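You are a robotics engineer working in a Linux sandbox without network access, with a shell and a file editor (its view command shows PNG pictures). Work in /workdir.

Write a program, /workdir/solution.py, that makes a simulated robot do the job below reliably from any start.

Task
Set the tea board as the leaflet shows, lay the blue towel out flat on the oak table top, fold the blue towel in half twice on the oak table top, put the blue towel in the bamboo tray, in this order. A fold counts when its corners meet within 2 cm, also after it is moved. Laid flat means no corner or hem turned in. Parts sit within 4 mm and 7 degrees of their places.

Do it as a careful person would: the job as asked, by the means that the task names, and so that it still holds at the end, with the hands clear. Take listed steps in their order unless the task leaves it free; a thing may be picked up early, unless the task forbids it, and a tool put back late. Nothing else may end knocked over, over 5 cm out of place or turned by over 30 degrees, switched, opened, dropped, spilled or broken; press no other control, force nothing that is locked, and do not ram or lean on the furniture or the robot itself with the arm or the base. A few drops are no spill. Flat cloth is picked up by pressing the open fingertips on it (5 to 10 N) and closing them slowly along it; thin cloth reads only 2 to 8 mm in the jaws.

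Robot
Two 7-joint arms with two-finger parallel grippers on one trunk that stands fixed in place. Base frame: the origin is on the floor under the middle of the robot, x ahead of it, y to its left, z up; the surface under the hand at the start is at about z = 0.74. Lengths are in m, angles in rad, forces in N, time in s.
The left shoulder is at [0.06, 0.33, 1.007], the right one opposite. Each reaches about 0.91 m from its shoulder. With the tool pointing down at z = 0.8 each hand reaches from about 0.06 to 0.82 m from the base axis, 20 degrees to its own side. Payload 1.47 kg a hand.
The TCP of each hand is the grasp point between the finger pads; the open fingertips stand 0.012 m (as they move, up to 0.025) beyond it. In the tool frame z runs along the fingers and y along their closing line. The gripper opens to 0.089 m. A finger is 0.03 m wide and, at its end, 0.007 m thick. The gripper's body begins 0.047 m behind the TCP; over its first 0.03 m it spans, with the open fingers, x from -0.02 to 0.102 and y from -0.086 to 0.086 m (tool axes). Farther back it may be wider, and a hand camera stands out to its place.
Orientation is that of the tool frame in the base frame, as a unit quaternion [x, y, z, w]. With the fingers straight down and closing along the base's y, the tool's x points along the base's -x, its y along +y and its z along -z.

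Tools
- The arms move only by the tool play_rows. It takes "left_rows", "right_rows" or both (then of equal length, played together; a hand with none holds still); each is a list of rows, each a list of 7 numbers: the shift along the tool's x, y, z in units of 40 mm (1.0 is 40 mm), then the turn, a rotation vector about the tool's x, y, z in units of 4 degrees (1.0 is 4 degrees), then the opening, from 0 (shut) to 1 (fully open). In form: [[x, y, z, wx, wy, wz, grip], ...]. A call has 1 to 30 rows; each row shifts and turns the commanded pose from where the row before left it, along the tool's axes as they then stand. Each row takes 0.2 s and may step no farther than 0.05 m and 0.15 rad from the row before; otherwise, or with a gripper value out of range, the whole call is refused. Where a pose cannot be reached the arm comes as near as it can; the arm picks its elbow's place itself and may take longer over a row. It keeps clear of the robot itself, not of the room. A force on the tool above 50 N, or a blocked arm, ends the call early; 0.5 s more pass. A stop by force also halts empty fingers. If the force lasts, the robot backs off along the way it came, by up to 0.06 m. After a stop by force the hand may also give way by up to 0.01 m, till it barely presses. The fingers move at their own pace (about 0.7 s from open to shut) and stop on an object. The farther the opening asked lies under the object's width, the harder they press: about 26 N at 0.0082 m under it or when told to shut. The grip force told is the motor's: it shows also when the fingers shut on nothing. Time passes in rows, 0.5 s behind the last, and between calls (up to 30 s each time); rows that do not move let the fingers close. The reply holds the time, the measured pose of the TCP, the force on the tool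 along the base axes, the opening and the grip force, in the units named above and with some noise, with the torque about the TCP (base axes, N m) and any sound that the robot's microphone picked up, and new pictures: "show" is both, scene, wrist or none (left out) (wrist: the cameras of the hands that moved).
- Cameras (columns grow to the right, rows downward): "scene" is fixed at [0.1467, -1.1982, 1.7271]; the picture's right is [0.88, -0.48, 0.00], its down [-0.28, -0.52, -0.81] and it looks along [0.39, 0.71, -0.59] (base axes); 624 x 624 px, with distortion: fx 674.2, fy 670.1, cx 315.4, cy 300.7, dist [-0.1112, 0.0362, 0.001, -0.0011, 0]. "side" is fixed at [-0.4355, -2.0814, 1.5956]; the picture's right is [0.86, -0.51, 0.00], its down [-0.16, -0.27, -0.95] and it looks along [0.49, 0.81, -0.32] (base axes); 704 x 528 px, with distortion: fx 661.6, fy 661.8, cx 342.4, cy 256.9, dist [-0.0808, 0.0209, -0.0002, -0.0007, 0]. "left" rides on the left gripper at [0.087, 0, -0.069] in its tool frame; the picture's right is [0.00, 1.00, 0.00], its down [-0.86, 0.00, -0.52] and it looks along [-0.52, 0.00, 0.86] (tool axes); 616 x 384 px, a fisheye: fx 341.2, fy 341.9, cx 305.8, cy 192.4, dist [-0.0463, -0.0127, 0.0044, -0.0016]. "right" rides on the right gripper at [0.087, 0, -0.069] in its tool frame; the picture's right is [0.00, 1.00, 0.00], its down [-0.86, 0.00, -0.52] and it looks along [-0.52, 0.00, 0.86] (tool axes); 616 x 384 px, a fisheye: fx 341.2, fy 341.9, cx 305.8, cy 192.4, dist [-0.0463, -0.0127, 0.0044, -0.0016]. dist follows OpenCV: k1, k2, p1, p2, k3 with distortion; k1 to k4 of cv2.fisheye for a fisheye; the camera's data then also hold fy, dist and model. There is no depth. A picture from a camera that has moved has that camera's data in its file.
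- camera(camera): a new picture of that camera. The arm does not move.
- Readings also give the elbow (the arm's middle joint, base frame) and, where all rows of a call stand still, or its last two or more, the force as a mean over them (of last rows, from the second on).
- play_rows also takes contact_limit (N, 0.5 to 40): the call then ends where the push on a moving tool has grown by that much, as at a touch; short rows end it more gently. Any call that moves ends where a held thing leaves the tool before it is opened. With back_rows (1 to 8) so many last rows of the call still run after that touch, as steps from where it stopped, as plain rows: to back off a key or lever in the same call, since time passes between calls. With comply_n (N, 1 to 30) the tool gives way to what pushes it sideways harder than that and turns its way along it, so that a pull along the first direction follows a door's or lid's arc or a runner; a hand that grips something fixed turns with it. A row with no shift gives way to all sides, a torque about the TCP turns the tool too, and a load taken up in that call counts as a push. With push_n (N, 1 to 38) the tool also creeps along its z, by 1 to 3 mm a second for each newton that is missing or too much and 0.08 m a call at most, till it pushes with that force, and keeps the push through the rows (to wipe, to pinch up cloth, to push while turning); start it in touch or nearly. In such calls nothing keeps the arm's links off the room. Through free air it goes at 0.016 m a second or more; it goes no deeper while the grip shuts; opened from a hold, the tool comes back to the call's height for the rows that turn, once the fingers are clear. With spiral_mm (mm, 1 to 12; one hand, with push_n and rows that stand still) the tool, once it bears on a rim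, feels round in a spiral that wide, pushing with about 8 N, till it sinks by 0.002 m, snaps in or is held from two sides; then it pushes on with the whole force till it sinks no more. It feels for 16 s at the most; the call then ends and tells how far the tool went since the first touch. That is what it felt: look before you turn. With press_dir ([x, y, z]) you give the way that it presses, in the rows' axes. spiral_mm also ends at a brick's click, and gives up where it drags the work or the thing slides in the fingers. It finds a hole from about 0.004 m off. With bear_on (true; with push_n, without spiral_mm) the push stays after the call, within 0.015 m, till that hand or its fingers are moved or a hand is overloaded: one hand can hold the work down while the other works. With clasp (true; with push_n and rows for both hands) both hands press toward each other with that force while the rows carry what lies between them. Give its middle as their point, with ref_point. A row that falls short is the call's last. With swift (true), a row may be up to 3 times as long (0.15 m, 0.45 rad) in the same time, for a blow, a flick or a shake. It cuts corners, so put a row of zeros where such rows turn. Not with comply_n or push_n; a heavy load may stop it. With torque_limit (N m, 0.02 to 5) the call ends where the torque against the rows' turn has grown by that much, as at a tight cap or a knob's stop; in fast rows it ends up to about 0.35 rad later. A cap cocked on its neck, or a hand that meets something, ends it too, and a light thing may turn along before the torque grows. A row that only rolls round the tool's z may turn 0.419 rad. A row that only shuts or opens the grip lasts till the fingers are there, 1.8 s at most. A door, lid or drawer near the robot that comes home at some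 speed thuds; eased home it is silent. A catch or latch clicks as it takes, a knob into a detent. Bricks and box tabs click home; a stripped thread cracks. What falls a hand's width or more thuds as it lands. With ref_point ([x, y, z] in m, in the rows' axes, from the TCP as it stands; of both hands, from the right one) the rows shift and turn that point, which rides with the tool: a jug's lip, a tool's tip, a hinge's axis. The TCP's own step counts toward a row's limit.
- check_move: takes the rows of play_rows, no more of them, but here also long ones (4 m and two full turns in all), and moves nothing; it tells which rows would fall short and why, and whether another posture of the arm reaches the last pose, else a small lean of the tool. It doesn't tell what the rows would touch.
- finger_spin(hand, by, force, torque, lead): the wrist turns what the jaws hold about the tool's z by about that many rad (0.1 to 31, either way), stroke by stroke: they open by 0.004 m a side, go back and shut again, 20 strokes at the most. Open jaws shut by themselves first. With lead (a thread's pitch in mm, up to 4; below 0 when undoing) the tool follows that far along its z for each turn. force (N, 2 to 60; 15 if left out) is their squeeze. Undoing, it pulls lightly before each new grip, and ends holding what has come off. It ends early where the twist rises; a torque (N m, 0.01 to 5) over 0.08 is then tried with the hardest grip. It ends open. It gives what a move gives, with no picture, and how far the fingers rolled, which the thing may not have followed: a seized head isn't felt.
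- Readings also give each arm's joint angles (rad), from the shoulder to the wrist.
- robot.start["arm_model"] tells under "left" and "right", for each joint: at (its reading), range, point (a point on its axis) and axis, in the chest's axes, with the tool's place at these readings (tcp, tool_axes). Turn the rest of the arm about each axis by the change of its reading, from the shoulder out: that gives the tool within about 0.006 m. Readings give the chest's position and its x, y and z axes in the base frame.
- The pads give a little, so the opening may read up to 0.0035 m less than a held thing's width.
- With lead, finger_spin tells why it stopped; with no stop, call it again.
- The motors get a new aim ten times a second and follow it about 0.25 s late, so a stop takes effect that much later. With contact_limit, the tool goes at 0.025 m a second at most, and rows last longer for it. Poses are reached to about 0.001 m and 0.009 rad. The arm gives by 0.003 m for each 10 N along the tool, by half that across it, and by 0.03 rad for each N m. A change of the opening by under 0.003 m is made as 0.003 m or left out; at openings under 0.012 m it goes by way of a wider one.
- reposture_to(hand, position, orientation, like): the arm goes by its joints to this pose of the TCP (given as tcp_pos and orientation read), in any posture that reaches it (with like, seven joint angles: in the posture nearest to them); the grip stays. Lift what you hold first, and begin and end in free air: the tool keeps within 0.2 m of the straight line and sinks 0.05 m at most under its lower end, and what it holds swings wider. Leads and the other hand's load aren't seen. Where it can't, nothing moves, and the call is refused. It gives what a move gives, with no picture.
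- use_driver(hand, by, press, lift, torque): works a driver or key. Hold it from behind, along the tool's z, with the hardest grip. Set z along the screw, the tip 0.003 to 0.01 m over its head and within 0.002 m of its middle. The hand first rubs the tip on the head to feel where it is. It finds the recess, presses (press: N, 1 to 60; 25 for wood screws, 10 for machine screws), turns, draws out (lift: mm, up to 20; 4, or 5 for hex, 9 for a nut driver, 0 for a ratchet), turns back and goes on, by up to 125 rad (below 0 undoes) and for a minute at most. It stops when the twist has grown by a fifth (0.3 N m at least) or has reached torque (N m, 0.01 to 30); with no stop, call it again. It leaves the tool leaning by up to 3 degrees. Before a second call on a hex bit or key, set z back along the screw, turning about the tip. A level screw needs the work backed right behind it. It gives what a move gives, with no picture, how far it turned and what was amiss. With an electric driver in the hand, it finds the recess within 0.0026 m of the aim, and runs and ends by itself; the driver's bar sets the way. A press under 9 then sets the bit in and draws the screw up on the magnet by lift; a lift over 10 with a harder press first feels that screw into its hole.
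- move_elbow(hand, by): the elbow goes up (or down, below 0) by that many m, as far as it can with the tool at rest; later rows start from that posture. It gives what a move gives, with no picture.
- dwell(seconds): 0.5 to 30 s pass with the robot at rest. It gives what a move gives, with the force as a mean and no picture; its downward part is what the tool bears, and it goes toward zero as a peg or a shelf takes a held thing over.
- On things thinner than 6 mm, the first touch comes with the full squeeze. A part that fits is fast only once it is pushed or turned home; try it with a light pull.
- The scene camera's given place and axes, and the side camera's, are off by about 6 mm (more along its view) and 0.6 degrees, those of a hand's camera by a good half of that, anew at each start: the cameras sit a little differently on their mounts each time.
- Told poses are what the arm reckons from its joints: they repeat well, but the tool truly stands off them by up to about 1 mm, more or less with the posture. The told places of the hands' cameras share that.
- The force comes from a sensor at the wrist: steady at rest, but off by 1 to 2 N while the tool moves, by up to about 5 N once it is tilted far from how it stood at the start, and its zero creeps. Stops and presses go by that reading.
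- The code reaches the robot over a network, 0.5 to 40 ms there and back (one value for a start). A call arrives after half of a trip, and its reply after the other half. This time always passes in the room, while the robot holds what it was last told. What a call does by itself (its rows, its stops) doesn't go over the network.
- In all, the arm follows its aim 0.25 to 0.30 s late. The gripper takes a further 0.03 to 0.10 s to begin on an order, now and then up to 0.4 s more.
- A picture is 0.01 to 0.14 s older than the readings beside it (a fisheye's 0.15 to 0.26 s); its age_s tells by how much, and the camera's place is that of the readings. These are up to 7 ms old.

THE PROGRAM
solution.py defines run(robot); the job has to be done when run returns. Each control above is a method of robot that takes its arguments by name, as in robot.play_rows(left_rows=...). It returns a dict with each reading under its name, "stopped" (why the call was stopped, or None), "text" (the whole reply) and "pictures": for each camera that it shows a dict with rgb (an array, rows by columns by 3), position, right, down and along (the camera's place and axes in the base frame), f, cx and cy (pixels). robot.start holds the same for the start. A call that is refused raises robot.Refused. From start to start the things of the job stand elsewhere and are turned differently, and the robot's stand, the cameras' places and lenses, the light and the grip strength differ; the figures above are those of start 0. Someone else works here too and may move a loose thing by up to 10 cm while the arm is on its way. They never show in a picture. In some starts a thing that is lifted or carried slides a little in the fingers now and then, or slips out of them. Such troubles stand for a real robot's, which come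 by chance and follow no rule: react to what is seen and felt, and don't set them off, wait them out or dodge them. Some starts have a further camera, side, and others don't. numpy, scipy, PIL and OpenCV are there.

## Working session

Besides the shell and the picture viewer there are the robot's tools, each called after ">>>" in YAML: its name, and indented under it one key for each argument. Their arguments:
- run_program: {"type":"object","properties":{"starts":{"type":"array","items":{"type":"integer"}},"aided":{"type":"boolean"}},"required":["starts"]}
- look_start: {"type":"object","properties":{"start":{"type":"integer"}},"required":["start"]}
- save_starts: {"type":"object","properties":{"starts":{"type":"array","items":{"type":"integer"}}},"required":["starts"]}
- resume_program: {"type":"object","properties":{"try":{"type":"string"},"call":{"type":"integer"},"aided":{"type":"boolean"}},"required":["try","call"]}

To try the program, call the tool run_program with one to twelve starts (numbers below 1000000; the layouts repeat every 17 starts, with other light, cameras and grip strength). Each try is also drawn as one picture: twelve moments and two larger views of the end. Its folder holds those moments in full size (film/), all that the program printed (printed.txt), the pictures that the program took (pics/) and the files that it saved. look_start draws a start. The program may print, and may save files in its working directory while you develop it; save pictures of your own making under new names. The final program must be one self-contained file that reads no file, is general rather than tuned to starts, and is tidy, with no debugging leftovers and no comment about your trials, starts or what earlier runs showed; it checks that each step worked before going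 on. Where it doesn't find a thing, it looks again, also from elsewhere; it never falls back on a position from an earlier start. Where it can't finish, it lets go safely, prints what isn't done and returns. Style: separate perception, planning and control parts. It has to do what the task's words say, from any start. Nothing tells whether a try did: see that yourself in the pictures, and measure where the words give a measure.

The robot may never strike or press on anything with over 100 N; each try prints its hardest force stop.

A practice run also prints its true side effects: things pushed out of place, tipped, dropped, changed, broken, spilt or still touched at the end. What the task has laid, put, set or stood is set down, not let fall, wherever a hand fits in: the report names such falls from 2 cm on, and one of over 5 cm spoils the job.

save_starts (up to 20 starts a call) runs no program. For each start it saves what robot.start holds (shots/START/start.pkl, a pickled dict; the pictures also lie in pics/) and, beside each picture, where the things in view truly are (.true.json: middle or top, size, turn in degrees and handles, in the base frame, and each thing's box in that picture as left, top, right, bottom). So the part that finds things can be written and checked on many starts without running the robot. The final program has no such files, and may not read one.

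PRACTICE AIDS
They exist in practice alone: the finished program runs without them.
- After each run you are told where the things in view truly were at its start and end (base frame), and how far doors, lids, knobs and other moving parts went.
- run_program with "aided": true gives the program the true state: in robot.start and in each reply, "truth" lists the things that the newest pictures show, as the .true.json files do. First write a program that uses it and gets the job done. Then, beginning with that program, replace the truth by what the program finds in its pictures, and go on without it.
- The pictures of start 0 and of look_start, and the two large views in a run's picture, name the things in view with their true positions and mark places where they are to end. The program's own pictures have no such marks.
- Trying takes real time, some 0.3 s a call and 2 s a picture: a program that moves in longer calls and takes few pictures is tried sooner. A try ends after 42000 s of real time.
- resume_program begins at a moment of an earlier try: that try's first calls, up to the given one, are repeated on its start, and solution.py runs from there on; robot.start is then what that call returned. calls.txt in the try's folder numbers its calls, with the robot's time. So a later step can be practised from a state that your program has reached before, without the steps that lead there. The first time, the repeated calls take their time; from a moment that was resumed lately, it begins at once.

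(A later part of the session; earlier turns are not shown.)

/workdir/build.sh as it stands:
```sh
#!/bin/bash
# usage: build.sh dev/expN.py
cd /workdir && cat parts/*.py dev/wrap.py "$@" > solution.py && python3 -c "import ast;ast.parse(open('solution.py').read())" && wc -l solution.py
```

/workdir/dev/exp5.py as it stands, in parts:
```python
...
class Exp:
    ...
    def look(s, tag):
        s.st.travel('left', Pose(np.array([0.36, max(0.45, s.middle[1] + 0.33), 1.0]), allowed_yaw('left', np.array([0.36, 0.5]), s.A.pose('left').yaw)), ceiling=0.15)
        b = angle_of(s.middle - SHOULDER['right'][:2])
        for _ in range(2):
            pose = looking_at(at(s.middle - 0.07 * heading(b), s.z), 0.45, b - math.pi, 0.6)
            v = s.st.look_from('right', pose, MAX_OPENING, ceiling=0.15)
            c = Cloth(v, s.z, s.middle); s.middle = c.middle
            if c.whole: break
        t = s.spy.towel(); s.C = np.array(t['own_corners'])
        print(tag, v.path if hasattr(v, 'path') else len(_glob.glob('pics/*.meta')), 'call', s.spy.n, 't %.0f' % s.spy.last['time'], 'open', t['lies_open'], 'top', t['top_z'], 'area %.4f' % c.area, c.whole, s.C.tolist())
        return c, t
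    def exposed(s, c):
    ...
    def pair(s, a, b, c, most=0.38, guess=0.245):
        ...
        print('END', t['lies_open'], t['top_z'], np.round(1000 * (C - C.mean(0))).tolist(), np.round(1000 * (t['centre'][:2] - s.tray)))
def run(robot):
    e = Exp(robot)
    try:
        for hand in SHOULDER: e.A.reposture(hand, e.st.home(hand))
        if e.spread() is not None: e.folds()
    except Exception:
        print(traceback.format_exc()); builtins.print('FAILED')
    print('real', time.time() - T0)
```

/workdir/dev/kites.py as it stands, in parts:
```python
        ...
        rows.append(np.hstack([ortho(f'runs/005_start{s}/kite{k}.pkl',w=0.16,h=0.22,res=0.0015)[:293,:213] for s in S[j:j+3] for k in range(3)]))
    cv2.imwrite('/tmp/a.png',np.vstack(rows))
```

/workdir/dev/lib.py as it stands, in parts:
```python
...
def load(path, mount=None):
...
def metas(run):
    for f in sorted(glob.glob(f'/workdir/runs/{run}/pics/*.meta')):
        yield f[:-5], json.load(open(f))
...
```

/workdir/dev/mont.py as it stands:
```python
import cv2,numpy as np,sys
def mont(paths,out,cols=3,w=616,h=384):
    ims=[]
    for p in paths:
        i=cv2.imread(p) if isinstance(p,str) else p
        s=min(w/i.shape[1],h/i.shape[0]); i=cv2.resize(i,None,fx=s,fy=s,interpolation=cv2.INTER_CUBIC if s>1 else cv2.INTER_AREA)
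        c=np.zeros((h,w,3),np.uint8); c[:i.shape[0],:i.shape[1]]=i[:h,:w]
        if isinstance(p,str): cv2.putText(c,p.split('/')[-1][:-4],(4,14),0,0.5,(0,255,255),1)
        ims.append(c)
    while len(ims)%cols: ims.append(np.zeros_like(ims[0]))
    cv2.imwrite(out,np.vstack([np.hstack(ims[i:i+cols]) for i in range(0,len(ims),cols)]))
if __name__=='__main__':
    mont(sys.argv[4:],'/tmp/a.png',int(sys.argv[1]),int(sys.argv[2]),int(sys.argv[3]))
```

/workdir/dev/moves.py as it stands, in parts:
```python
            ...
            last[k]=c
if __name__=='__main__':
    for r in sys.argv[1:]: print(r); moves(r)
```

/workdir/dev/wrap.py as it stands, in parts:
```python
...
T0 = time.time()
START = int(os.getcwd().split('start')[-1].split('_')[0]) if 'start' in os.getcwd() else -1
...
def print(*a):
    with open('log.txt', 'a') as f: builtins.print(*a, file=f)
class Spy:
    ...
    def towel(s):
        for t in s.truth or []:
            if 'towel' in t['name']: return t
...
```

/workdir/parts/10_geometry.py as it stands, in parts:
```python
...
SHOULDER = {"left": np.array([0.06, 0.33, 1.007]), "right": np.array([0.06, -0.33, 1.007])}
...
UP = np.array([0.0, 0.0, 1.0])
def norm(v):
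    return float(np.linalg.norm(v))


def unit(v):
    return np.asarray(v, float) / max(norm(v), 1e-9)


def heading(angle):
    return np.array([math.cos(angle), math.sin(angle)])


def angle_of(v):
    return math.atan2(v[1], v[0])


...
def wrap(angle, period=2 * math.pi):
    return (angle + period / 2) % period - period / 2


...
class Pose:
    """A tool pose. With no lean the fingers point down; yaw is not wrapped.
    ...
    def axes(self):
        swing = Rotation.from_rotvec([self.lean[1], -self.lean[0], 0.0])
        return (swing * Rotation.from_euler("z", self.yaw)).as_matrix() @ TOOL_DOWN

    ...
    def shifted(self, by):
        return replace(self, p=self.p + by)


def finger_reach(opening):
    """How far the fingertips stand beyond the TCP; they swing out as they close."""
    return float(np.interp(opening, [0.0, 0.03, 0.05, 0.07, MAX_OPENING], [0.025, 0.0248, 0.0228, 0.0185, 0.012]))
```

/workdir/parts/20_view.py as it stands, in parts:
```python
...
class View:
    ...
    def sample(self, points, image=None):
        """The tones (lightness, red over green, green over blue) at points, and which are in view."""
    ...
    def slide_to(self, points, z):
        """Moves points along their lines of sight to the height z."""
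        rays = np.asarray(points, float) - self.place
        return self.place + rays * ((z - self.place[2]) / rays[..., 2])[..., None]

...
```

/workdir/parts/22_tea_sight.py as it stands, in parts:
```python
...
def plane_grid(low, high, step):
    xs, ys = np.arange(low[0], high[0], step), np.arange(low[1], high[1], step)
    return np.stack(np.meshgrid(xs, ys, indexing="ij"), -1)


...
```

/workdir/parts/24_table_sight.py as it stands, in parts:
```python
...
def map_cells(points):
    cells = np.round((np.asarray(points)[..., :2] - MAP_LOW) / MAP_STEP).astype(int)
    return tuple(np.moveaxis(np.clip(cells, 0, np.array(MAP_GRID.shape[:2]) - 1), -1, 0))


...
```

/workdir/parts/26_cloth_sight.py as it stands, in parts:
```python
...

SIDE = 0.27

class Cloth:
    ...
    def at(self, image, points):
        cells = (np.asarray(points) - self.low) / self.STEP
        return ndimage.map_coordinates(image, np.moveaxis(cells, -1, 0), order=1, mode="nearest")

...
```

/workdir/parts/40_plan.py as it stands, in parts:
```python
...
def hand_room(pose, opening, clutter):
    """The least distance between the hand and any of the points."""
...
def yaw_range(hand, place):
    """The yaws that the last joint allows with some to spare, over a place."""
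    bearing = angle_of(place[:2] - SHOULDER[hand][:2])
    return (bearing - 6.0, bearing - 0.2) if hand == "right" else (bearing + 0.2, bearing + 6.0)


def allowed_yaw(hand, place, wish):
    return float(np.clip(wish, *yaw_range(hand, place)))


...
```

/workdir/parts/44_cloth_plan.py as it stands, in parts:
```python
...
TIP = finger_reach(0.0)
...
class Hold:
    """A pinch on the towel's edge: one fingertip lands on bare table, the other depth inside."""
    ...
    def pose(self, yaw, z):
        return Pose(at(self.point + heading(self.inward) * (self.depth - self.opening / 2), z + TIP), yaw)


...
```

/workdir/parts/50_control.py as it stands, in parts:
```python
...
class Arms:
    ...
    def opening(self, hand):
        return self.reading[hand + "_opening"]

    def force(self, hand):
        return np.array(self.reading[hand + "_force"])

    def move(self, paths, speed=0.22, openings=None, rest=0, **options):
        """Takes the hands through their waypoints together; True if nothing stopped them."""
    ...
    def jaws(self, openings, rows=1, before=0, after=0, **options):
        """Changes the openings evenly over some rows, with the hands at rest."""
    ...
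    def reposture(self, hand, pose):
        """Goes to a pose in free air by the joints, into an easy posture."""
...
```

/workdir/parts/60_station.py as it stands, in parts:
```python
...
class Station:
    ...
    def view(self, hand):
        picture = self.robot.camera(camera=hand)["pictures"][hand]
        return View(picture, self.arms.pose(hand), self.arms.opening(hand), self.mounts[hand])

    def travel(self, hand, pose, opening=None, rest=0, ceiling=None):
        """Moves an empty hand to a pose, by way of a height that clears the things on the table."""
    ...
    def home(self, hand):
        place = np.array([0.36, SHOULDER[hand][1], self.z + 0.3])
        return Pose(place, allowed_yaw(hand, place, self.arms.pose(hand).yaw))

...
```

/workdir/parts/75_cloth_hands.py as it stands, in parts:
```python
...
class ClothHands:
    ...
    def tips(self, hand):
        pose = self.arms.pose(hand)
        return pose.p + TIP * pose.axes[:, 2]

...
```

```bash
cd /workdir; cat > dev/states.py <<'E'
exec(open('/workdir/dev/lib.py').read())
def ortho(f, m, half=0.21, res=0.0018):
    v = load(f); t = [t for t in m['truth'] if 'towel' in t['name']]
    if not t: return np.zeros((int(2*half/res), int(2*half/res), 3), np.uint8), None, v
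    t = t[0]; C = np.array(t['own_corners']); c = np.array(t['centre'][:2])
    n = int(2 * half / res); a = half - np.arange(n) * res
    g = c + np.stack(np.meshgrid(a, a, indexing='ij'), -1)     # x up, y left
    im = v.sample(at(g, 0.742), v.rgb)[0][..., ::-1].astype(np.uint8).copy()
    px = lambda p: (int(round((half - (p[1] - c[1])) / res)), int(round((half - (p[0] - c[0])) / res)))
    for i, p in enumerate(v.slide_to(C, 0.742)):
        cv2.circle(im, px(p), 3, (0, 0, 255), 1); cv2.putText(im, str(i), (px(p)[0] + 4, px(p)[1]), 0, 0.4, (0, 255, 255), 1)
    cv2.putText(im, '%s %d %.2f' % (f.split('start')[1].split('/')[0], m['call'], t['lies_open']), (2, 12), 0, 0.4, (255, 255, 255), 1)
    return im, px, v
def looks(run):
    L = [(f, m) for f, m in metas(run) if 'look' in m['who']]
    return [(f, m) for (f, m), nx in zip(L, L[1:] + [None]) if nx is None or nx[1]['call'] - m['call'] > 4]
if __name__ == '__main__':
    rows = []
    for s in sys.argv[2:]:
        ims = [ortho(f, m)[0] for f, m in looks(f'{sys.argv[1]}_start{s}')][:8]
        rows.append(np.hstack(ims + [ims[0] * 0] * (8 - len(ims))))
    cv2.imwrite('/tmp/a.png', np.vstack(rows))
E
python3 dev/states.py 012 0 2 4 5 8 11; for s in 0 2 4 5 8 11; do echo "== $s"; cut -c1-110 runs/012_start$s/log.txt | sed 's/ top.*//; s/exposed \(\[[0-9, ]*\]\).*/exp \1/' | tr -s ' ' | tr '\n' ';' | sed 's/cycle/\ncycle/g'; echo; done
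```

```text
== 0

cycle 0 1 call 5 t 10 open 0.29; exp [3]; kite left merit 0.052 True 0.002; laid True [0.002] clear 0.035 [0.67 0.17] 50;
cycle 1 2 call 17 t 39 open 0.48; exp [1, 2]; pair merit 0.017 True [0.0029, 0.002] turn 18; lifted True from 0.162 to 0.167 True [ 0.1 -1.7 0. ] [0. 1.8 0. ] [0.0029, 0.002]; laid True [0.0029, 0.002] clear 0.025 [0.37 0. ] 180;
cycle 2 3 call 31 t 76 open 0.43; exp [0]; kite left merit 0.053 False 0.0;
cycle 3 4 call 41 t 99 open 0.45; exp [0]; kite left merit 0.053 False 0.0;
cycle 4 5 call 51 t 121 open 0.46; exp [0]; kite left merit 0.053 False 0.0;
cycle 5 6 call 61 t 146 open 0.46; exp [0]; kite left merit 0.053 False 0.0;
cycle 6 7 call 71 t 173 open 0.47; exp [0]; kite left merit 0.053 False 0.0;real 1144.0669617652893;
== 2

cycle 0 1 call 6 t 11 open 0.29; exp [3]; kite right merit 0.022 True 0.0008; laid False [0.0008] clear 0.050 [ 0.5 -0.03] 250;
cycle 1 3 call 34 t 59 open 0.3; exp [3]; kite right merit 0.015 False 0.0;
cycle 2 4 call 43 t 78 open 0.31; exp [3]; kite right merit 0.018 True 0.0024; laid False [0.0024] clear 0.050 [ 0.5 -0.03] 250;
cycle 3 6 call 71 t 125 open 0.24; exp []; kite left merit 0.052 True 0.0024; laid True [0.0024] clear 0.050 [0.67 0.38] 70;
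cycle 4 7 call 84 t 162 open 0.41; exp [1, 2]; pair merit 0.028 True [0.0024, 0.0052] turn 10; lifted True from 0.185 to 0.274 True [ 0.8 -2.6 0.4] [-1.3 1. -0.1] [0.0024, 0.0015]; laid True [0.0024, 0.0015] clear 0.015 [0.3 0.01] 200;
cycle 5 8 call 98 t 206 open 0.8; exp [0]; kite right merit 0.053 True 0.0015; laid False [0.0015] clear 0.050 [ 0.5 -0.03] 250;
cycle 6 10 call 125 t 245 open 0.18; exp [0, 2]; kite left merit 0.053 False 0.0;real 1845.0744791030884;
== 4

cycle 0 1 call 5 t 9 open 0.26; exp []; kite right merit 0.021 False 0.0;
cycle 1 2 call 14 t 26 open 0.27; exp [3]; kite left merit 0.050 False 0.0359;
cycle 2 3 call 23 t 41 open 0.27; exp [3]; kite left merit 0.050 True 0.0027; laid True [0.0023] clear 0.047 [0.68 0.4 ] 70;
cycle 3 4 call 35 t 76 open 0.63; exp [1]; kite left merit 0.053 True 0.0012; laid True [0.0012] clear 0.047 [0.68 0.4 ] 70;
cycle 4 5 call 47 t 108 open 0.61; exp [1]; kite left merit 0.053 True 0.0023; laid True [0.0023] clear 0.047 [0.68 0.4 ] 70;
cycle 5 6 call 60 t 144 open 0.66; exp []; kite left merit 0.053 True 0.002; laid True [0.002] clear 0.047 [0.68 0.4 ] 70;
cycle 6 7 call 73 t 178 open 0.55; exp [1, 3]; hem length 0.24; pair merit 0.018 True [0.007, 0.002] turn -11; lifted True from 0.177 to 0.184 True [-0.1 -2.4 0. ] [ 0. 2. -0.5] [0.0023, 0.002]; laid True [0.0023, 0.002] clear 0.015 [0.31 0.05] 185;real 1597.433280467987;
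== 5

cycle 0 1 call 5 t 10 open 0.34; exp [2, 3]; pair merit 0.031 False [0.0, 0.002] turn 49;
cycle 1 2 call 15 t 33 open 0.35; exp [2]; kite right merit 0.053 False 0.0;
cycle 2 3 call 24 t 57 open 0.35; exp [2]; kite right merit 0.053 False 0.0;
cycle 3 4 call 33 t 75 open 0.36; exp [2]; kite right merit 0.053 False 0.0;
cycle 4 5 call 42 t 92 open 0.35; exp [2]; kite right merit 0.053 False 0.0;
cycle 5 6 call 52 t 114 open 0.35; exp [2]; kite right merit 0.053 False 0.0;
cycle 6 7 call 61 t 136 open 0.37; exp [1, 2]; pair merit 0.033 True [0.0084, 0.0016] turn -70; lifted True from 0.194 to 0.216 True [-0.6 -1.3 0.2] [-0.3 1.8 -0.4] [0.0024, 0.0016]; laid True [0.0024, 0.0016] clear 0.018 [0.58 0.15] 0;real 1065.412352323532;
== 8

cycle 0 1 call 6 t 11 open 0.24; exp [3]; kite left merit 0.050 True 0.0024; laid True [0.0019] clear 0.050 [0.72 0.33] 70;
cycle 1 2 call 20 t 50 open 0.73; exp [1, 2]; pair merit 0.007 True [0.0019, 0.0163] turn -62; lifted False from 0.272 to 0.281 False [ 1.2 -0.1 -0.8] [ 0.6 -0.1 -0.5] [0.0019, 0.0]; laid False [0.0019, 0.0] clear 0.015 [0.31 0.01] 155;
cycle 2 4 call 38 t 89 open 0.32; exp []; kite right merit 0.053 True 0.0067; laid False [0.0019] clear 0.050 [ 0.55 -0.04] 250;
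cycle 3 6 call 69 t 137 open 0.18; exp [0]; kite left merit 0.050 True 0.0072; laid True [0.0024] clear 0.050 [0.72 0.33] 70;
cycle 4 7 call 82 t 178 open 0.4; exp []; kite left merit 0.052 False 0.0;
cycle 5 8 call 92 t 207 open 0.4; exp []; kite left merit 0.053 False 0.0;
cycle 6 9 call 102 t 234 open 0.41; exp []; kite left merit 0.053 True 0.0019; laid True [0.0016] clear 0.050 [0.72 0.33] 70;real 1969.4748389720917;
== 11

cycle 0 1 call 5 t 10 open 0.26; exp [1, 3]; kite left merit 0.053 True 0.0028; laid True [0.0028] clear 0.050 [0.62 0.18] 30;
cycle 1 2 call 17 t 38 open 0.39; exp [0, 3]; pair merit -0.009 True [0.0024, 0.0012] turn -16; lifted True from 0.151 to 0.279 False [-0.3 -0.4 0.2] [0.3 1. 0.5] [0.0024, 0.0008]; laid False [0.0024, 0.0] clear 0.025 [0.26 0.05] 180;
cycle 2 3 call 31 t 74 open 0.98; exp [0, 1, 2]; pair merit 0.024 False [0.0, 0.0024] turn 2;
cycle 3 4 call 41 t 98 open 0.97; exp [0, 1, 2, 3]; fold pinch 0.029 False [0.0, 0.002] over -0.01 lean 0.0 up 0.022; before release False [array([ 0.2573, -0.0881, 0.7584]), array([0.2691, 0.1715, 0.7598])] [[0.248, 0.187, 0;fold1 6 call 53 t 128 open 0.57; MISS1 [array([-13., -0.]), array([-201., -153.])]; fold pinch -0.000 True [0.0028] over 0.0 lean 0.0 up 0.02; before release True [array([0.3581, 0.2025, 0.7545])] [[0.249, 0.176, 0.745], [0.254, 0.171, 0.75], [0.481, ;fold2 8 call 64 t 152 open 0.31; MISS2 [[28.0, 74.0], [24.0, 70.0], [-32.0, -155.0], [-20.0, 10.0]]; carry pinch 1 0.030 True 0.0048; hanging 0.0044 [[0.286, 0.331, 0.801], [0.231, 0.384, 0.806], [0.426, 0.377, 0.877], [0.243, 0.423, 0.803]];END 0.27 0.78 [[-12.0, -22.0], [-52.0, 7.0], [121.0, -29.0], [-57.0, 45.0]] [-26. -21.];real 1524.060706615448;
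```

View /tmp/a.png

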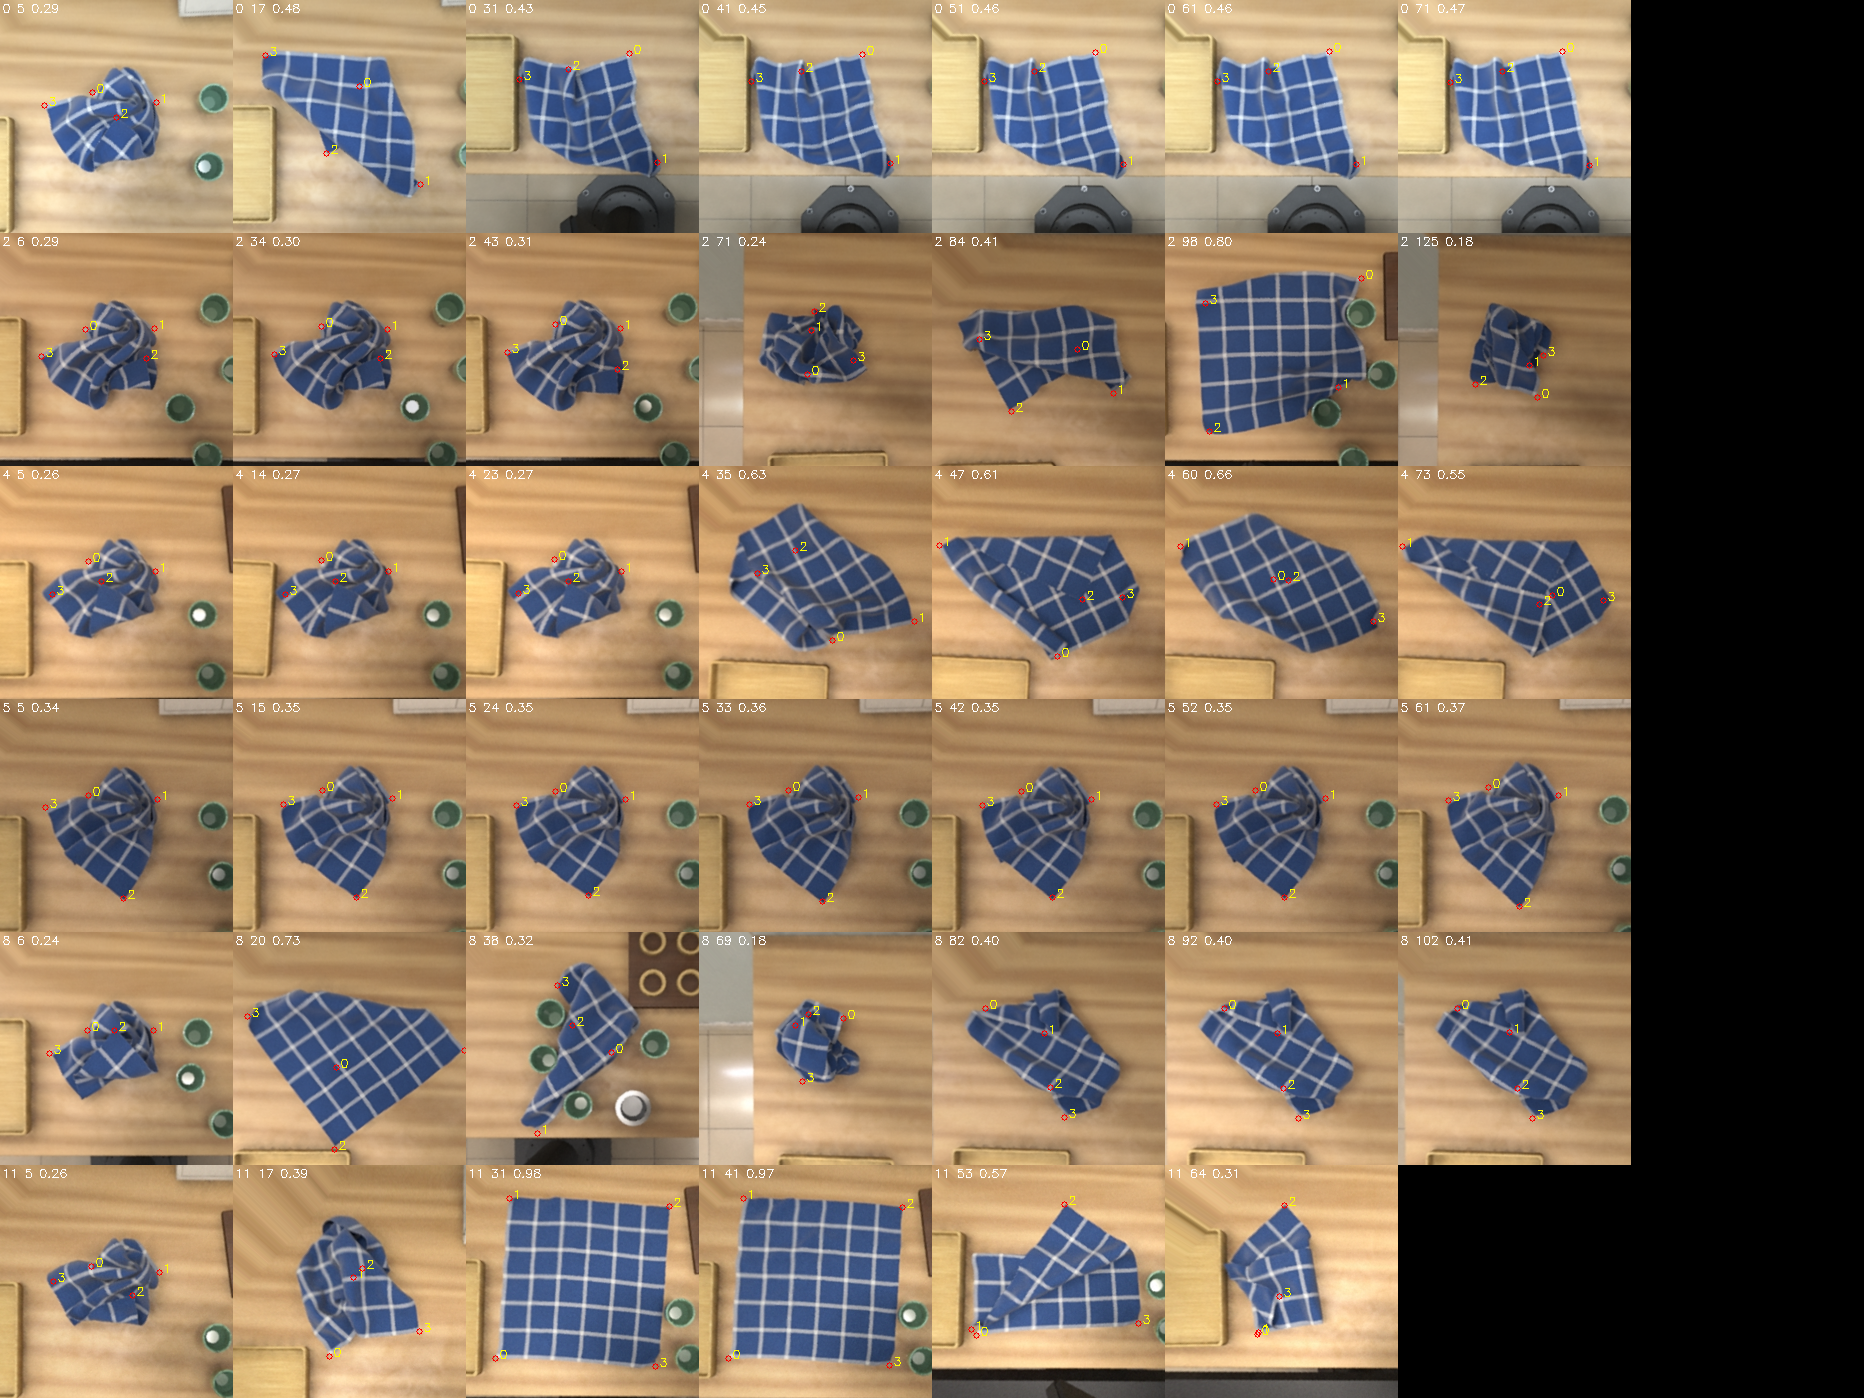

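```bash
cd /workdir; python3 dev/states.py 012 12 13 1 7 14 15; for s in 12 13 1 7 14 15; do echo "== $s"; cut -c1-110 runs/012_start$s/log.txt | sed 's/ top.*//; s/exposed \(\[[0-9, ]*\]\).*/exp \1/; s/clear.*//; s/merit//; s/True/T/g; s/False/F/g' | tr -s ' ' | tr '\n' ';' | sed 's/cycle/\n/g'; echo; done; grep -h "pinch/jaws" runs/012_start{0,5,13}/trace.txt | cut -c1-170 | sed 's/real=[0-9]* [a-z/]* //; s/ q [^|]*//g'; grep 'own_corners\|open 0.9' runs/012_start11/log.txt;  grep -A1 'open 0.9' runs/012_start11/log.txt | grep exposed
```

```text
== 12

 0 1 call 5 t 10 open 0.27; exp [3]; kite left 0.052 T 0.0025; laid T [0.0025] ;
 1 2 call 18 t 48 open 0.69; exp [0]; kite left 0.053 F 0.0;
 2 3 call 28 t 70 open 0.72; exp [0]; kite left 0.037 T 0.0014; laid F [0.0014] ;
 3 5 call 56 t 116 open 0.31; exp []; kite left 0.052 F 0.0;
 4 6 call 66 t 137 open 0.31; exp []; kite left 0.018 T 0.0022; laid T [0.0022] ;
 5 7 call 79 t 172 open 0.59; exp [0, 2]; hem length 0.168; pair 0.038 T [0.0022, 0.0014] turn 47; lifted T from 0.297 to 0.313 T [ 0.5 -2.5 -0.1] [ 0.1 2.7 -0.2] [0.0014, 0.0014]; laid T [0.0014, 0.0014] ;
 6 8 call 93 t 206 open 0.63; exp [0]; kite left 0.053 T 0.0022; laid T [0.0011] ;real 1492.7925808429718;
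== 13

 0 1 call 5 t 10 open 0.31; exp [1, 2, 3]; pair 0.020 F [0.0, 0.0019] turn 20;
 1 2 call 15 t 43 open 0.34; exp [2, 3]; pair 0.002 F [0.0, 0.0] turn 26;
 2 3 call 25 t 73 open 0.34; exp [2, 3]; pair 0.001 F [0.0, 0.0024] turn 27;
 3 4 call 35 t 111 open 0.35; exp [0, 2, 3]; pair -0.007 F [0.0, 0.0] turn 28;
 4 5 call 45 t 142 open 0.36; exp [0, 2, 3]; pair -0.005 F [0.0, 0.0019] turn 30;
 5 6 call 55 t 170 open 0.36; exp [0, 2]; hem length 0.124; pair -0.012 F [0.0027, 0.0] turn -86;
 6 7 call 65 t 200 open 0.38; exp [1, 2, 3]; pair 0.008 F [0.0, 0.0024] turn 32;real 1390.8880078792572;
== 1

 0 1 call 5 t 10 open 0.26; exp [3]; kite right 0.050 T 0.002; laid F [0.002] ;
 1 2 call 30 t 48 open 0.19; exp [2]; kite left 0.052 F 0.0;
 2 3 call 40 t 72 open 0.2; exp [2]; kite left 0.053 F 0.0;
 3 4 call 50 t 96 open 0.2; exp [2, 3]; kite left 0.053 T 0.002; laid T [0.002] ;
 4 5 call 62 t 128 open 0.46; exp []; kite left 0.053 F 0.0;
 5 6 call 72 t 152 open 0.46; exp [2]; kite left 0.053 T 0.002; laid T [0.002] ;
 6 7 call 84 t 182 open 0.48; exp [0]; kite left 0.053 T 0.0056; laid T [0.002] ;real 1438.1351726055145;
== 7

 0 1 call 5 t 9 open 0.24; exp [1, 3]; kite right 0.029 F 0.0;
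 1 2 call 14 t 29 open 0.25; exp [1, 3]; kite right 0.011 F 0.0;
 2 3 call 23 t 48 open 0.25; exp [1, 3]; kite right 0.015 F 0.0;
 3 4 call 32 t 71 open 0.26; exp [1, 3]; kite right 0.021 T 0.0021; laid F [0.0021] ;
 4 5 call 61 t 115 open 0.2; exp [0]; kite left 0.053 T 0.0051; laid T [0.0024] ;
 5 6 call 75 t 156 open 0.38; exp [2]; kite left 0.053 F 0.0;
 6 7 call 85 t 183 open 0.38; exp [2]; kite left 0.053 F 0.0;real 1282.8778901100159;
== 14

 0 1 call 5 t 10 open 0.31; exp [1, 2, 3]; pair -0.002 F [0.0, 0.0024] turn 36;
 1 2 call 15 t 40 open 0.33; exp [2, 3]; pair -0.001 F [0.0, 0.0019] turn 36;
 2 3 call 25 t 66 open 0.33; exp [2]; kite left 0.013 T 0.0024; laid T [0.0019] ;
 3 4 call 37 t 101 open 0.42; exp [0]; kite left 0.053 T 0.0019; laid T [0.0019] ;
 4 5 call 49 t 133 open 0.45; exp [2]; kite left 0.053 T 0.0019; laid T [0.0019] ;
 5 6 call 61 t 165 open 0.46; exp [0]; kite left 0.053 T 0.0019; laid T [0.0019] ;
 6 7 call 73 t 196 open 0.43; exp [2]; kite left 0.053 T 0.0019; laid T [0.0019] ;real 1457.4021365642548;
== 15

 0 1 call 5 t 11 open 0.27; exp [3]; kite left 0.053 T 0.0029; laid T [0.0029] ;
 1 2 call 17 t 39 open 0.47; exp [1, 3]; hem length 0.14; pair 0.034 T [0.0024, 0.0064] turn -8; lifted T from 0.237 to 0.268 T [-0.3 -1.9 -0.2] [ 0.4 1.5 -0.2] [0.0024, 0.002]; laid T [0.0024, 0.002] ;
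 2 4 call 33 t 80 open 0.53; exp [0, 1]; pair 0.036 F [0.0029, 0.0] turn -51;
 3 5 call 43 t 101 open 0.52; exp [0]; kite left 0.053 F 0.0;
 4 6 call 53 t 128 open 0.53; exp [0]; kite left 0.053 F 0.0;
 5 7 call 63 t 154 open 0.53; exp [0, 1]; pair 0.035 T [0.0077, 0.0011] turn -56; lifted F from 0.201 to 0.280 F [-0.1 -0.9 0. ] [ 0.3 -0.3 -0.4] [0.0044, 0.0]; laid F [0.0044, 0.0] ;
 6 9 call 79 t 198 open 0.37; exp []; kite right 0.049 T 0.0015; laid F [0.0015] ;real 1679.6301305294037;
10 t=22.2  | l [0.6006, 0.0928, 0.7656] F[-0.9, -0.5, 6.3] op0.0020 ff26
22 t=58.0  | l [0.5104, 0.0605, 0.7668] F[0.4, -0.9, 6.4] op0.0020 ff17| r [0.4471, -0.0887, 0.7661] F[-0.8, 0.9,
36 t=89.0  | l [0.5461, -0.0364, 0.7651] F[-0.8, 0.9, 6.6] op0.0000 ff17
46 t=112.3  | l [0.547, -0.0385, 0.7654] F[-1.0, 1.0, 6.7] op0.0000 ff14
56 t=137.3  | l [0.551, -0.0394, 0.7652] F[-1.5, 1.2, 7.5] op0.0000 ff13
66 t=164.2  | l [0.5534, -0.0408, 0.7651] F[-0.1, 0.8, 7.3] op0.0000 ff11
76 t=185.8  | l [0.5538, -0.0402, 0.7652] F[-1.4, 0.6, 6.5] op0.0000 ff18
10 t=24.1  | l [0.4418, 0.2636, 0.7663] F[-0.8, -0.2, 6.3] op0.0020 ff27| r [0.2937, 0.1356, 0.7654] F[0.8, -0.9
19 t=48.6  | r [0.2921, 0.1379, 0.7654] F[0.3, -0.6, 7.2] op0.0000 ff13
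28 t=67.2  | r [0.2978, 0.1407, 0.7658] F[0.2, 0.1, 6.4] op0.0000 ff22
37 t=83.9  | r [0.2842, 0.1387, 0.7654] F[-0.8, -2.3, 10.0] op0.0000 ff20
46 t=105.8  | r [0.2927, 0.1449, 0.7655] F[0.9, 0.3, 6.7] op0.0000 ff12
56 t=128.7  | r [0.2938, 0.1472, 0.7652] F[-0.1, -0.3, 8.3] op0.0000 ff12
66 t=152.6  | l [0.2711, 0.1428, 0.7664] F[0.9, -0.1, 5.5] op0.0016 ff27| r [0.4563, 0.0839, 0.7707] F[-0.3, 2.1
10 t=32.2  | l [0.52, 0.1666, 0.7667] F[-0.2, -0.3, 7.2] op0.0019 ff26| r [0.4249, 0.0054, 0.7658] F[0.3, 0.2, 6
20 t=62.8  | l [0.5393, 0.1729, 0.7665] F[-1.6, 0.3, 7.4] op0.0000 ff16| r [0.4196, 0.0084, 0.7657] F[0.3, -0.4, 
30 t=100.9  | l [0.5426, 0.1727, 0.7668] F[-0.3, -0.6, 6.6] op0.0024 ff24| r [0.4206, 0.0119, 0.7659] F[0.6, 0.1,
40 t=132.5  | l [0.5488, 0.1756, 0.7665] F[-0.8, -0.2, 7.9] op0.0000 ff15| r [0.4201, 0.0124, 0.766] F[-0.1, -1.
50 t=160.4  | l [0.5506, 0.1759, 0.7668] F[-0.1, -0.6, 6.2] op0.0019 ff7| r [0.4158, 0.0148, 0.7659] F[0.2, -0.
60 t=188.9  | l [0.4502, 0.1242, 0.7678] F[-0.1, -0.1, 6.8] op0.0000 ff17| r [0.5965, 0.107, 0.767] F[-0.3, -0.7
70 t=215.2  | l [0.5619, 0.1698, 0.7663] F[-1.2, -1.1, 8.0] op0.0024 ff28| r [0.416, 0.0102, 0.766] F[0.7, 0.6,
cycle 2 3 call 31 t 74 open 0.98 top 0.752 area 0.0856 True [[0.256, 0.186, 0.749], [0.538, 0.16, 0.752], [0.529, -0.123, 0.743], [0.241, -0.098, 0.741]]
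cycle 3 4 call 41 t 98 open 0.97 top 0.75 area 0.0853 True [[0.261, 0.187, 0.748], [0.545, 0.16, 0.75], [0.533, -0.122, 0.741], [0.248, -0.1, 0.741]]
  exposed [0, 1, 2] [0.283 0.283 0.289 0.284] 0.393
  exposed [0, 1, 2, 3] [0.285 0.282 0.286 0.287] 0.395
```

View /tmp/a.png

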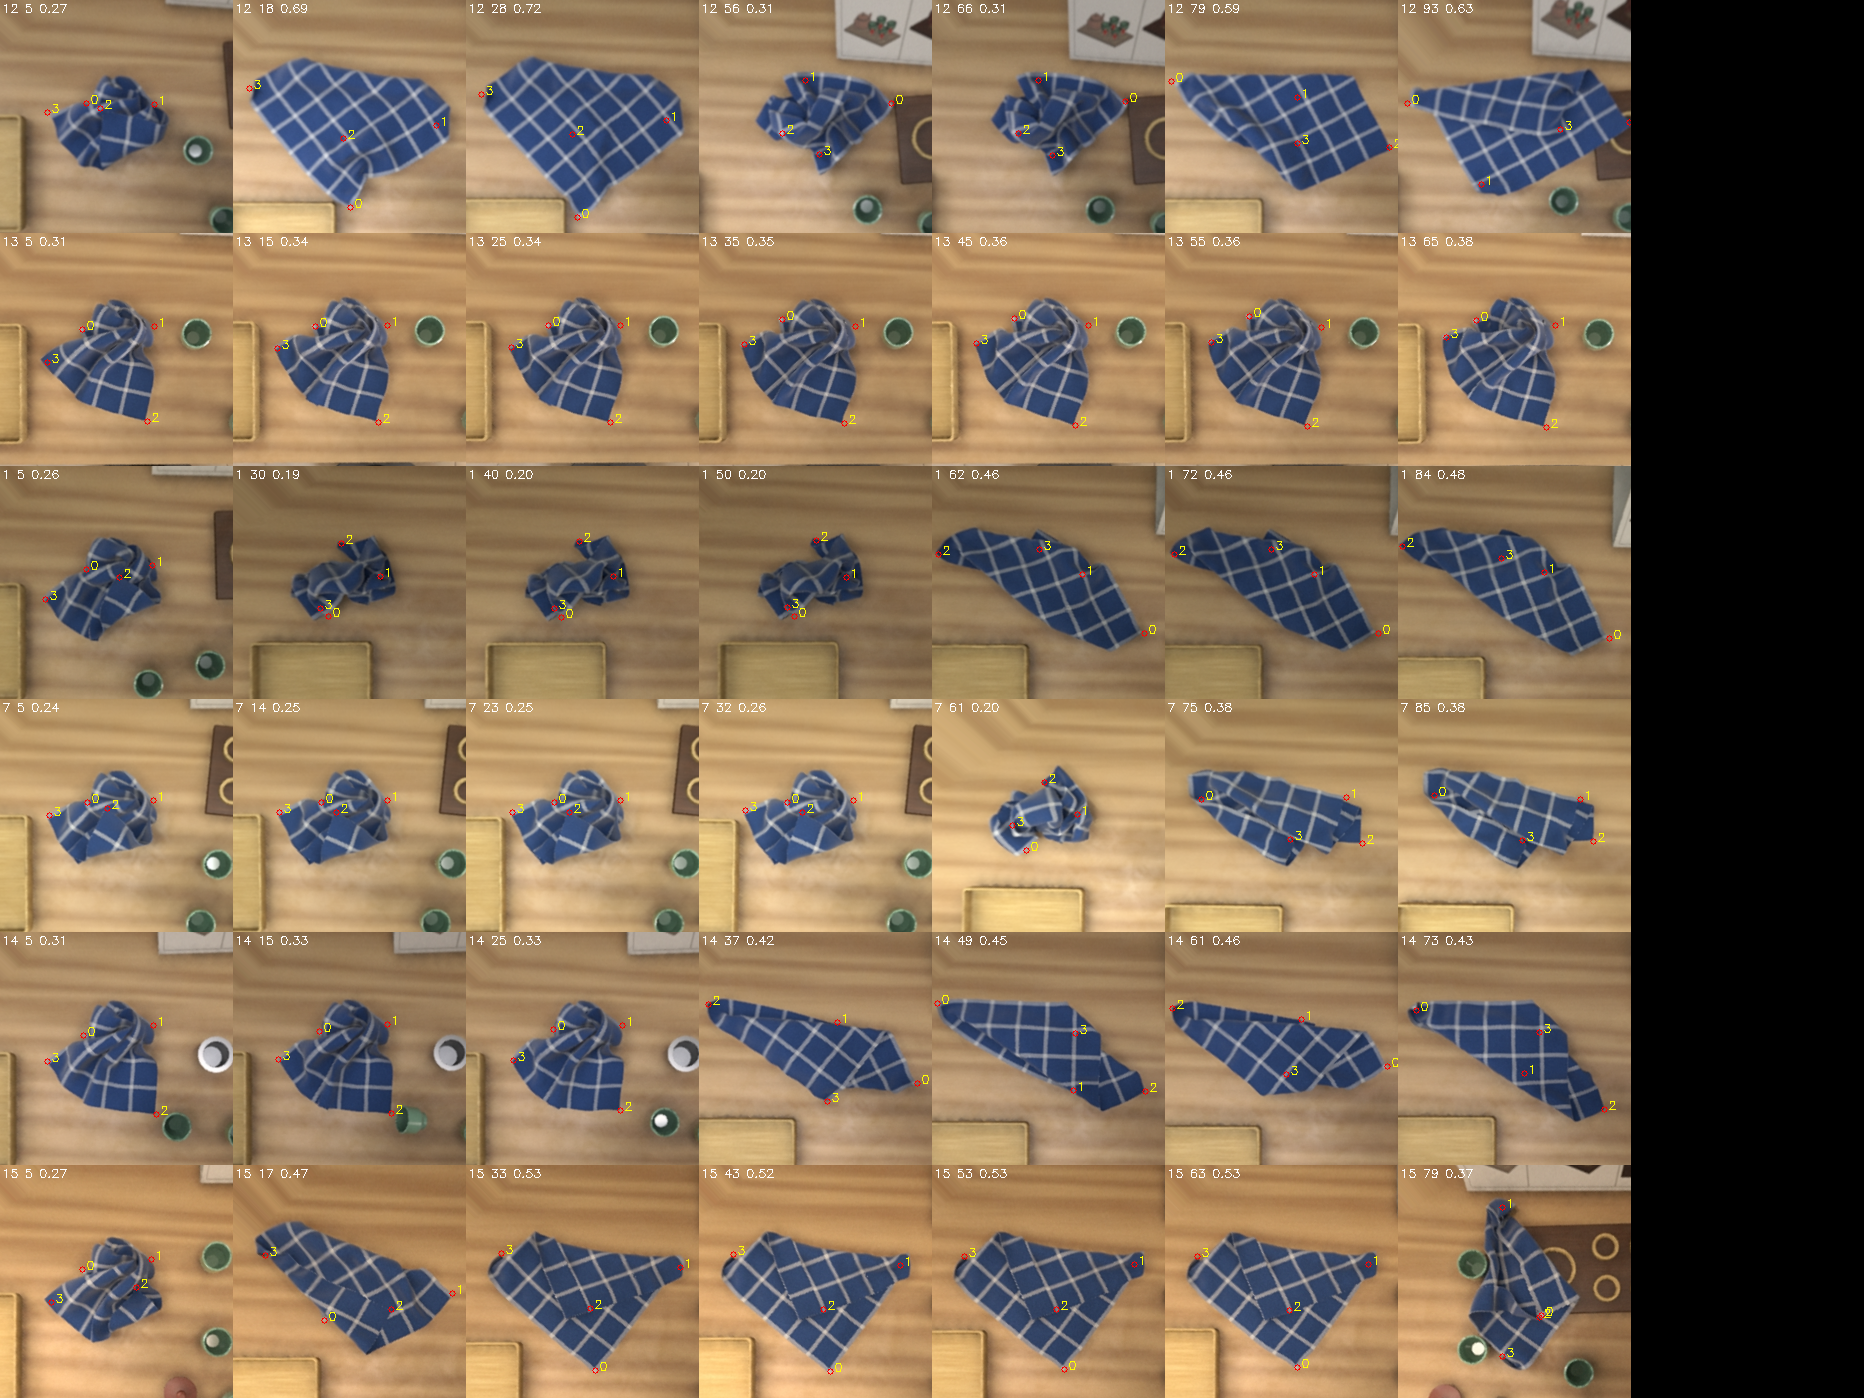

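```bash
cd /workdir; sed -i 's/^SIDE = 0.27/SIDE = 0.295/' parts/26_cloth_sight.py
python3 - <<'E'
s=open('/workdir/dev/exp5.py').read()
s=s[:s.index('def run(robot)')]
s+='''
def study_corner(e, hand, i):
    v = e.st.view(hand); C = np.array(e.spy.towel()['own_corners'])
    c = C[i, :2]; g = plane_grid((-.05, -.05), (.05, .05), .001)
    a, b = C[(i + 1) % 4, :2] - c, C[i - 1, :2] - c
    if e.spy.towel()['lies_open'] > 0.8: return c, angle_of(unit(a) + unit(b))
    t, seen = v.sample(at(c + g, 0.741))
    mk = (t[..., 2] < -0.25) & seen & (np.linalg.norm(g, axis=-1) < 0.04)
    return c, angle_of(g[mk].mean(0)) if mk.sum() > 100 else angle_of(a + b)
def study(e, rounds):
    rng = np.random.default_rng(START); A = e.A
    c, t = e.look('study'); E = e.exposed(c); C = e.C[:, :2]
    pairs = [(i, (i + 1) % 4) for i in range(4) if norm(C[i] - C[(i + 1) % 4]) > 0.19]
    def good(p):
        r, l = sorted(p, key=lambda i: C[i][1])
        return (r in E) + (l in E) + abs(unit(C[r] - C[l])[1]) + 10 * min(0.04, e.room[map_cells(C[r])], e.room[map_cells(C[l])]) - 5 * max(0, norm(C[r] - SHOULDER['right'][:2]) - 0.68)
    r, l = sorted(max(pairs, key=good), key=lambda i: C[i][1]); idx = {'right': r, 'left': l}
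    for h in idx:
        y = {'right': -1.5 * math.pi, 'left': 1.5 * math.pi}[h]
        e.st.travel(h, Pose(at(C[idx[h]], 0.85), allowed_yaw(h, C[idx[h]], y)), 0.07, ceiling=0.13)
    for n in range(rounds):
        if time.time() - T0 > 2000: break
        push, rows = [(5, 7), (7, 7), (10, 7), (7, 14), (7, 4)][rng.integers(5)]
        poses, ops, info, outs = {}, {}, {}, {}
        for h, i in idx.items():
            cc, a = study_corner(e, h, i)
            for _ in range(12):
                style = ['ad', 'ph', 'ph'][rng.integers(3)]; depth = round(rng.uniform(0.018, 0.06) + 0.008 * (style == 'ad'), 3)
                gap = [0.012, 0.012, -0.012][rng.integers(3)] - (0.008 if style == 'ad' else 0); tilt = [0.0, 0.07][rng.integers(2)] if gap > 0 else 0.0
                lat = round(rng.uniform(0.008, 0.025), 3); sg = rng.choice([-1, 1])
                op = depth + gap
                if op < 0.022: continue
                inw = a if style == 'ad' else a + sg * math.pi / 4
                p = cc + heading(inw) * (depth - op / 2) + (0 if style == 'ad' else lat * heading(a - sg * math.pi / 4))
                lo, hi = yaw_range(h, p); want = {'right': -1.5 * math.pi, 'left': 1.5 * math.pi}[h]
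                yaw = min([y for y in wrap(inw + math.pi / 2, math.pi) + math.pi * np.arange(-3, 4) if lo <= y <= hi], key=lambda y: abs(y - want))
                q = Pose(at(p, 0.74), yaw, heading(inw) * tilt); q = q.shifted(-TIP * q.axes[:, 2])
                if hand_room(q, op, e.clutter) > 0.002:
                    poses[h], ops[h] = q, op; outs[h] = heading(a)
                    info[h] = dict(hand=h, i=i, style=style, depth=depth, gap=gap, tilt=tilt, lat=lat, push=push, rows=rows, lies=e.spy.towel()['lies_open'], cz=e.spy.towel()['own_corners'][i][2]); break
        if not poses: continue
        A.move({h: [q.shifted(0.04 * UP), q.shifted(0.008 * UP)] for h, q in poses.items()}, openings=ops, speed=0.12)
        A.jaws(ops, rows=2, push_n=push)
        for h in poses: info[h]['z0'] = round(1000 * (A.pose(h).p[2] - 0.74 - finger_reach(ops[h])), 1); info[h]['f0'] = A.force(h)[2]
        A.jaws(dict.fromkeys(poses, 0.0), rows=rows, after=1, push_n=push)
        for h in poses: info[h]['z1'] = round(1000 * (A.pose(h).p[2] - 0.765), 1); info[h]['o1'] = A.opening(h); e.st.view(h); info[h]['pic'] = sorted(_glob.glob('pics/*.png'))[-1]
        A.move({h: [A.pose(h).shifted(at(-0.008 * outs[h], 0.035))] for h in poses}, speed=0.1, rest=1)
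        for h in poses:
            e.st.view(h); info[h]['o2'] = A.opening(h)
            info[h]['rel'] = np.round(1000 * (np.array(e.spy.towel()['own_corners'][idx[h]]) - e.H.tips(h)) @ A.pose(h).axes).tolist()
            print('S', json.dumps(info[h]))
        A.move({h: [q.shifted(at(-0.008 * outs[h], 0.008))] for h, q in poses.items()}, speed=0.1)
        A.jaws({h: max(ops[h], 0.05) for h in poses}, rows=1)
        A.move({h: [q.shifted(0.07 * UP)] for h, q in poses.items()}, speed=0.2)
def run(robot):
    e = Exp(robot)
    try:
        for hand in SHOULDER: e.A.reposture(hand, e.st.home(hand))
        for n in range(4):
            c, t = e.look('first'); C = e.C[:, :2]
            if t['lies_open'] > 0.6: break
            E = e.exposed(c)
            hs = [E[i][1] if i in E else Hold(C[i], angle_of(c.middle - C[i])) for i in (2, 3)]
            hs = [replace(h, depth=[0.055, 0.045, 0.065, 0.05][n], opening=[0.055, 0.045, 0.065, 0.05][n] + 0.002) for h in hs]
            e.pair(*hs, c, most=0.29, guess=0.26)
        study(e, 22)
    except Exception:
        print(traceback.format_exc()); builtins.print('FAILED')
    print('real', time.time() - T0)
'''
open('/workdir/dev/exp6.py','w').write(s)
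E
./build.sh dev/exp6.py; python3 dev/mock.py 5 | cut -c1-250 | tail -12
```

```text
1627 solution.py
S {"hand": "right", "i": 2, "style": "ad", "depth": 0.063, "gap": 0.004, "tilt": 0.0, "lat": 0.009, "push": 10, "rows": 7, "lies": 0.5, "cz": 0.741, "z0": 13.9, "f0": 0.0, "z1": 8.0, "o1": 0.002, "pic": "pics/110_right.png", "o2": 0.002, "rel": [0.0,
S {"hand": "left", "i": 3, "style": "ph", "depth": 0.039, "gap": -0.012, "tilt": 0.0, "lat": 0.018, "push": 10, "rows": 7, "lies": 0.5, "cz": 0.741, "z0": 8.2, "f0": 0.0, "z1": 8.0, "o1": 0.002, "pic": "pics/111_left.png", "o2": 0.002, "rel": [12.0, 
S {"hand": "right", "i": 2, "style": "ph", "depth": 0.052, "gap": -0.012, "tilt": 0.0, "lat": 0.013, "push": 7, "rows": 7, "lies": 0.5, "cz": 0.741, "z0": 9.2, "f0": 0.0, "z1": 8.0, "o1": 0.002, "pic": "pics/116_right.png", "o2": 0.002, "rel": [-7.0,
S {"hand": "left", "i": 3, "style": "ph", "depth": 0.039, "gap": -0.012, "tilt": 0.0, "lat": 0.024, "push": 7, "rows": 7, "lies": 0.5, "cz": 0.741, "z0": 8.2, "f0": 0.0, "z1": 8.0, "o1": 0.002, "pic": "pics/117_left.png", "o2": 0.002, "rel": [-18.0, 
S {"hand": "right", "i": 2, "style": "ad", "depth": 0.046, "gap": -0.02, "tilt": 0.0, "lat": 0.016, "push": 5, "rows": 7, "lies": 0.5, "cz": 0.741, "z0": 8.2, "f0": 0.0, "z1": 8.0, "o1": 0.002, "pic": "pics/122_right.png", "o2": 0.002, "rel": [-0.0, 
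S {"hand": "left", "i": 3, "style": "ad", "depth": 0.068, "gap": 0.004, "tilt": 0.0, "lat": 0.02, "push": 5, "rows": 7, "lies": 0.5, "cz": 0.741, "z0": 15.2, "f0": 0.0, "z1": 8.0, "o1": 0.002, "pic": "pics/123_left.png", "o2": 0.002, "rel": [-0.0, -2
S {"hand": "right", "i": 2, "style": "ad", "depth": 0.054, "gap": -0.02, "tilt": 0.0, "lat": 0.014, "push": 7, "rows": 7, "lies": 0.5, "cz": 0.741, "z0": 8.6, "f0": 0.0, "z1": 8.0, "o1": 0.002, "pic": "pics/128_right.png", "o2": 0.002, "rel": [-0.0, 
S {"hand": "left", "i": 3, "style": "ad", "depth": 0.028, "gap": 0.004, "tilt": 0.0, "lat": 0.024, "push": 7, "rows": 7, "lies": 0.5, "cz": 0.741, "z0": 8.4, "f0": 0.0, "z1": 8.0, "o1": 0.002, "pic": "pics/129_left.png", "o2": 0.002, "rel": [-0.0, -4
S {"hand": "right", "i": 2, "style": "ph", "depth": 0.027, "gap": 0.012, "tilt": 0.07, "lat": 0.014, "push": 7, "rows": 4, "lies": 0.5, "cz": 0.741, "z0": 9.0, "f0": 0.0, "z1": 7.9, "o1": 0.002, "pic": "pics/134_right.png", "o2": 0.002, "rel": [8.0, 
S {"hand": "left", "i": 3, "style": "ph", "depth": 0.043, "gap": -0.012, "tilt": 0.0, "lat": 0.009, "push": 7, "rows": 4, "lies": 0.5, "cz": 0.741, "z0": 8.3, "f0": 0.0, "z1": 8.0, "o1": 0.002, "pic": "pics/135_left.png", "o2": 0.002, "rel": [3.0, -2
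real 7.905335903167725
```

```bash
cd /workdir; sed -i 's/tilt = \[0.0, 0.07\]\[rng.integers(2)\] if gap > 0/tilt = [0.0, 0.03, -0.04][rng.integers(3)] if gap > 0/; s/time.time() - T0 > 2000: break/time.time() - T0 > 1700: break/' dev/exp6.py; ./build.sh dev/exp6.py
```

```text
1627 solution.py
```

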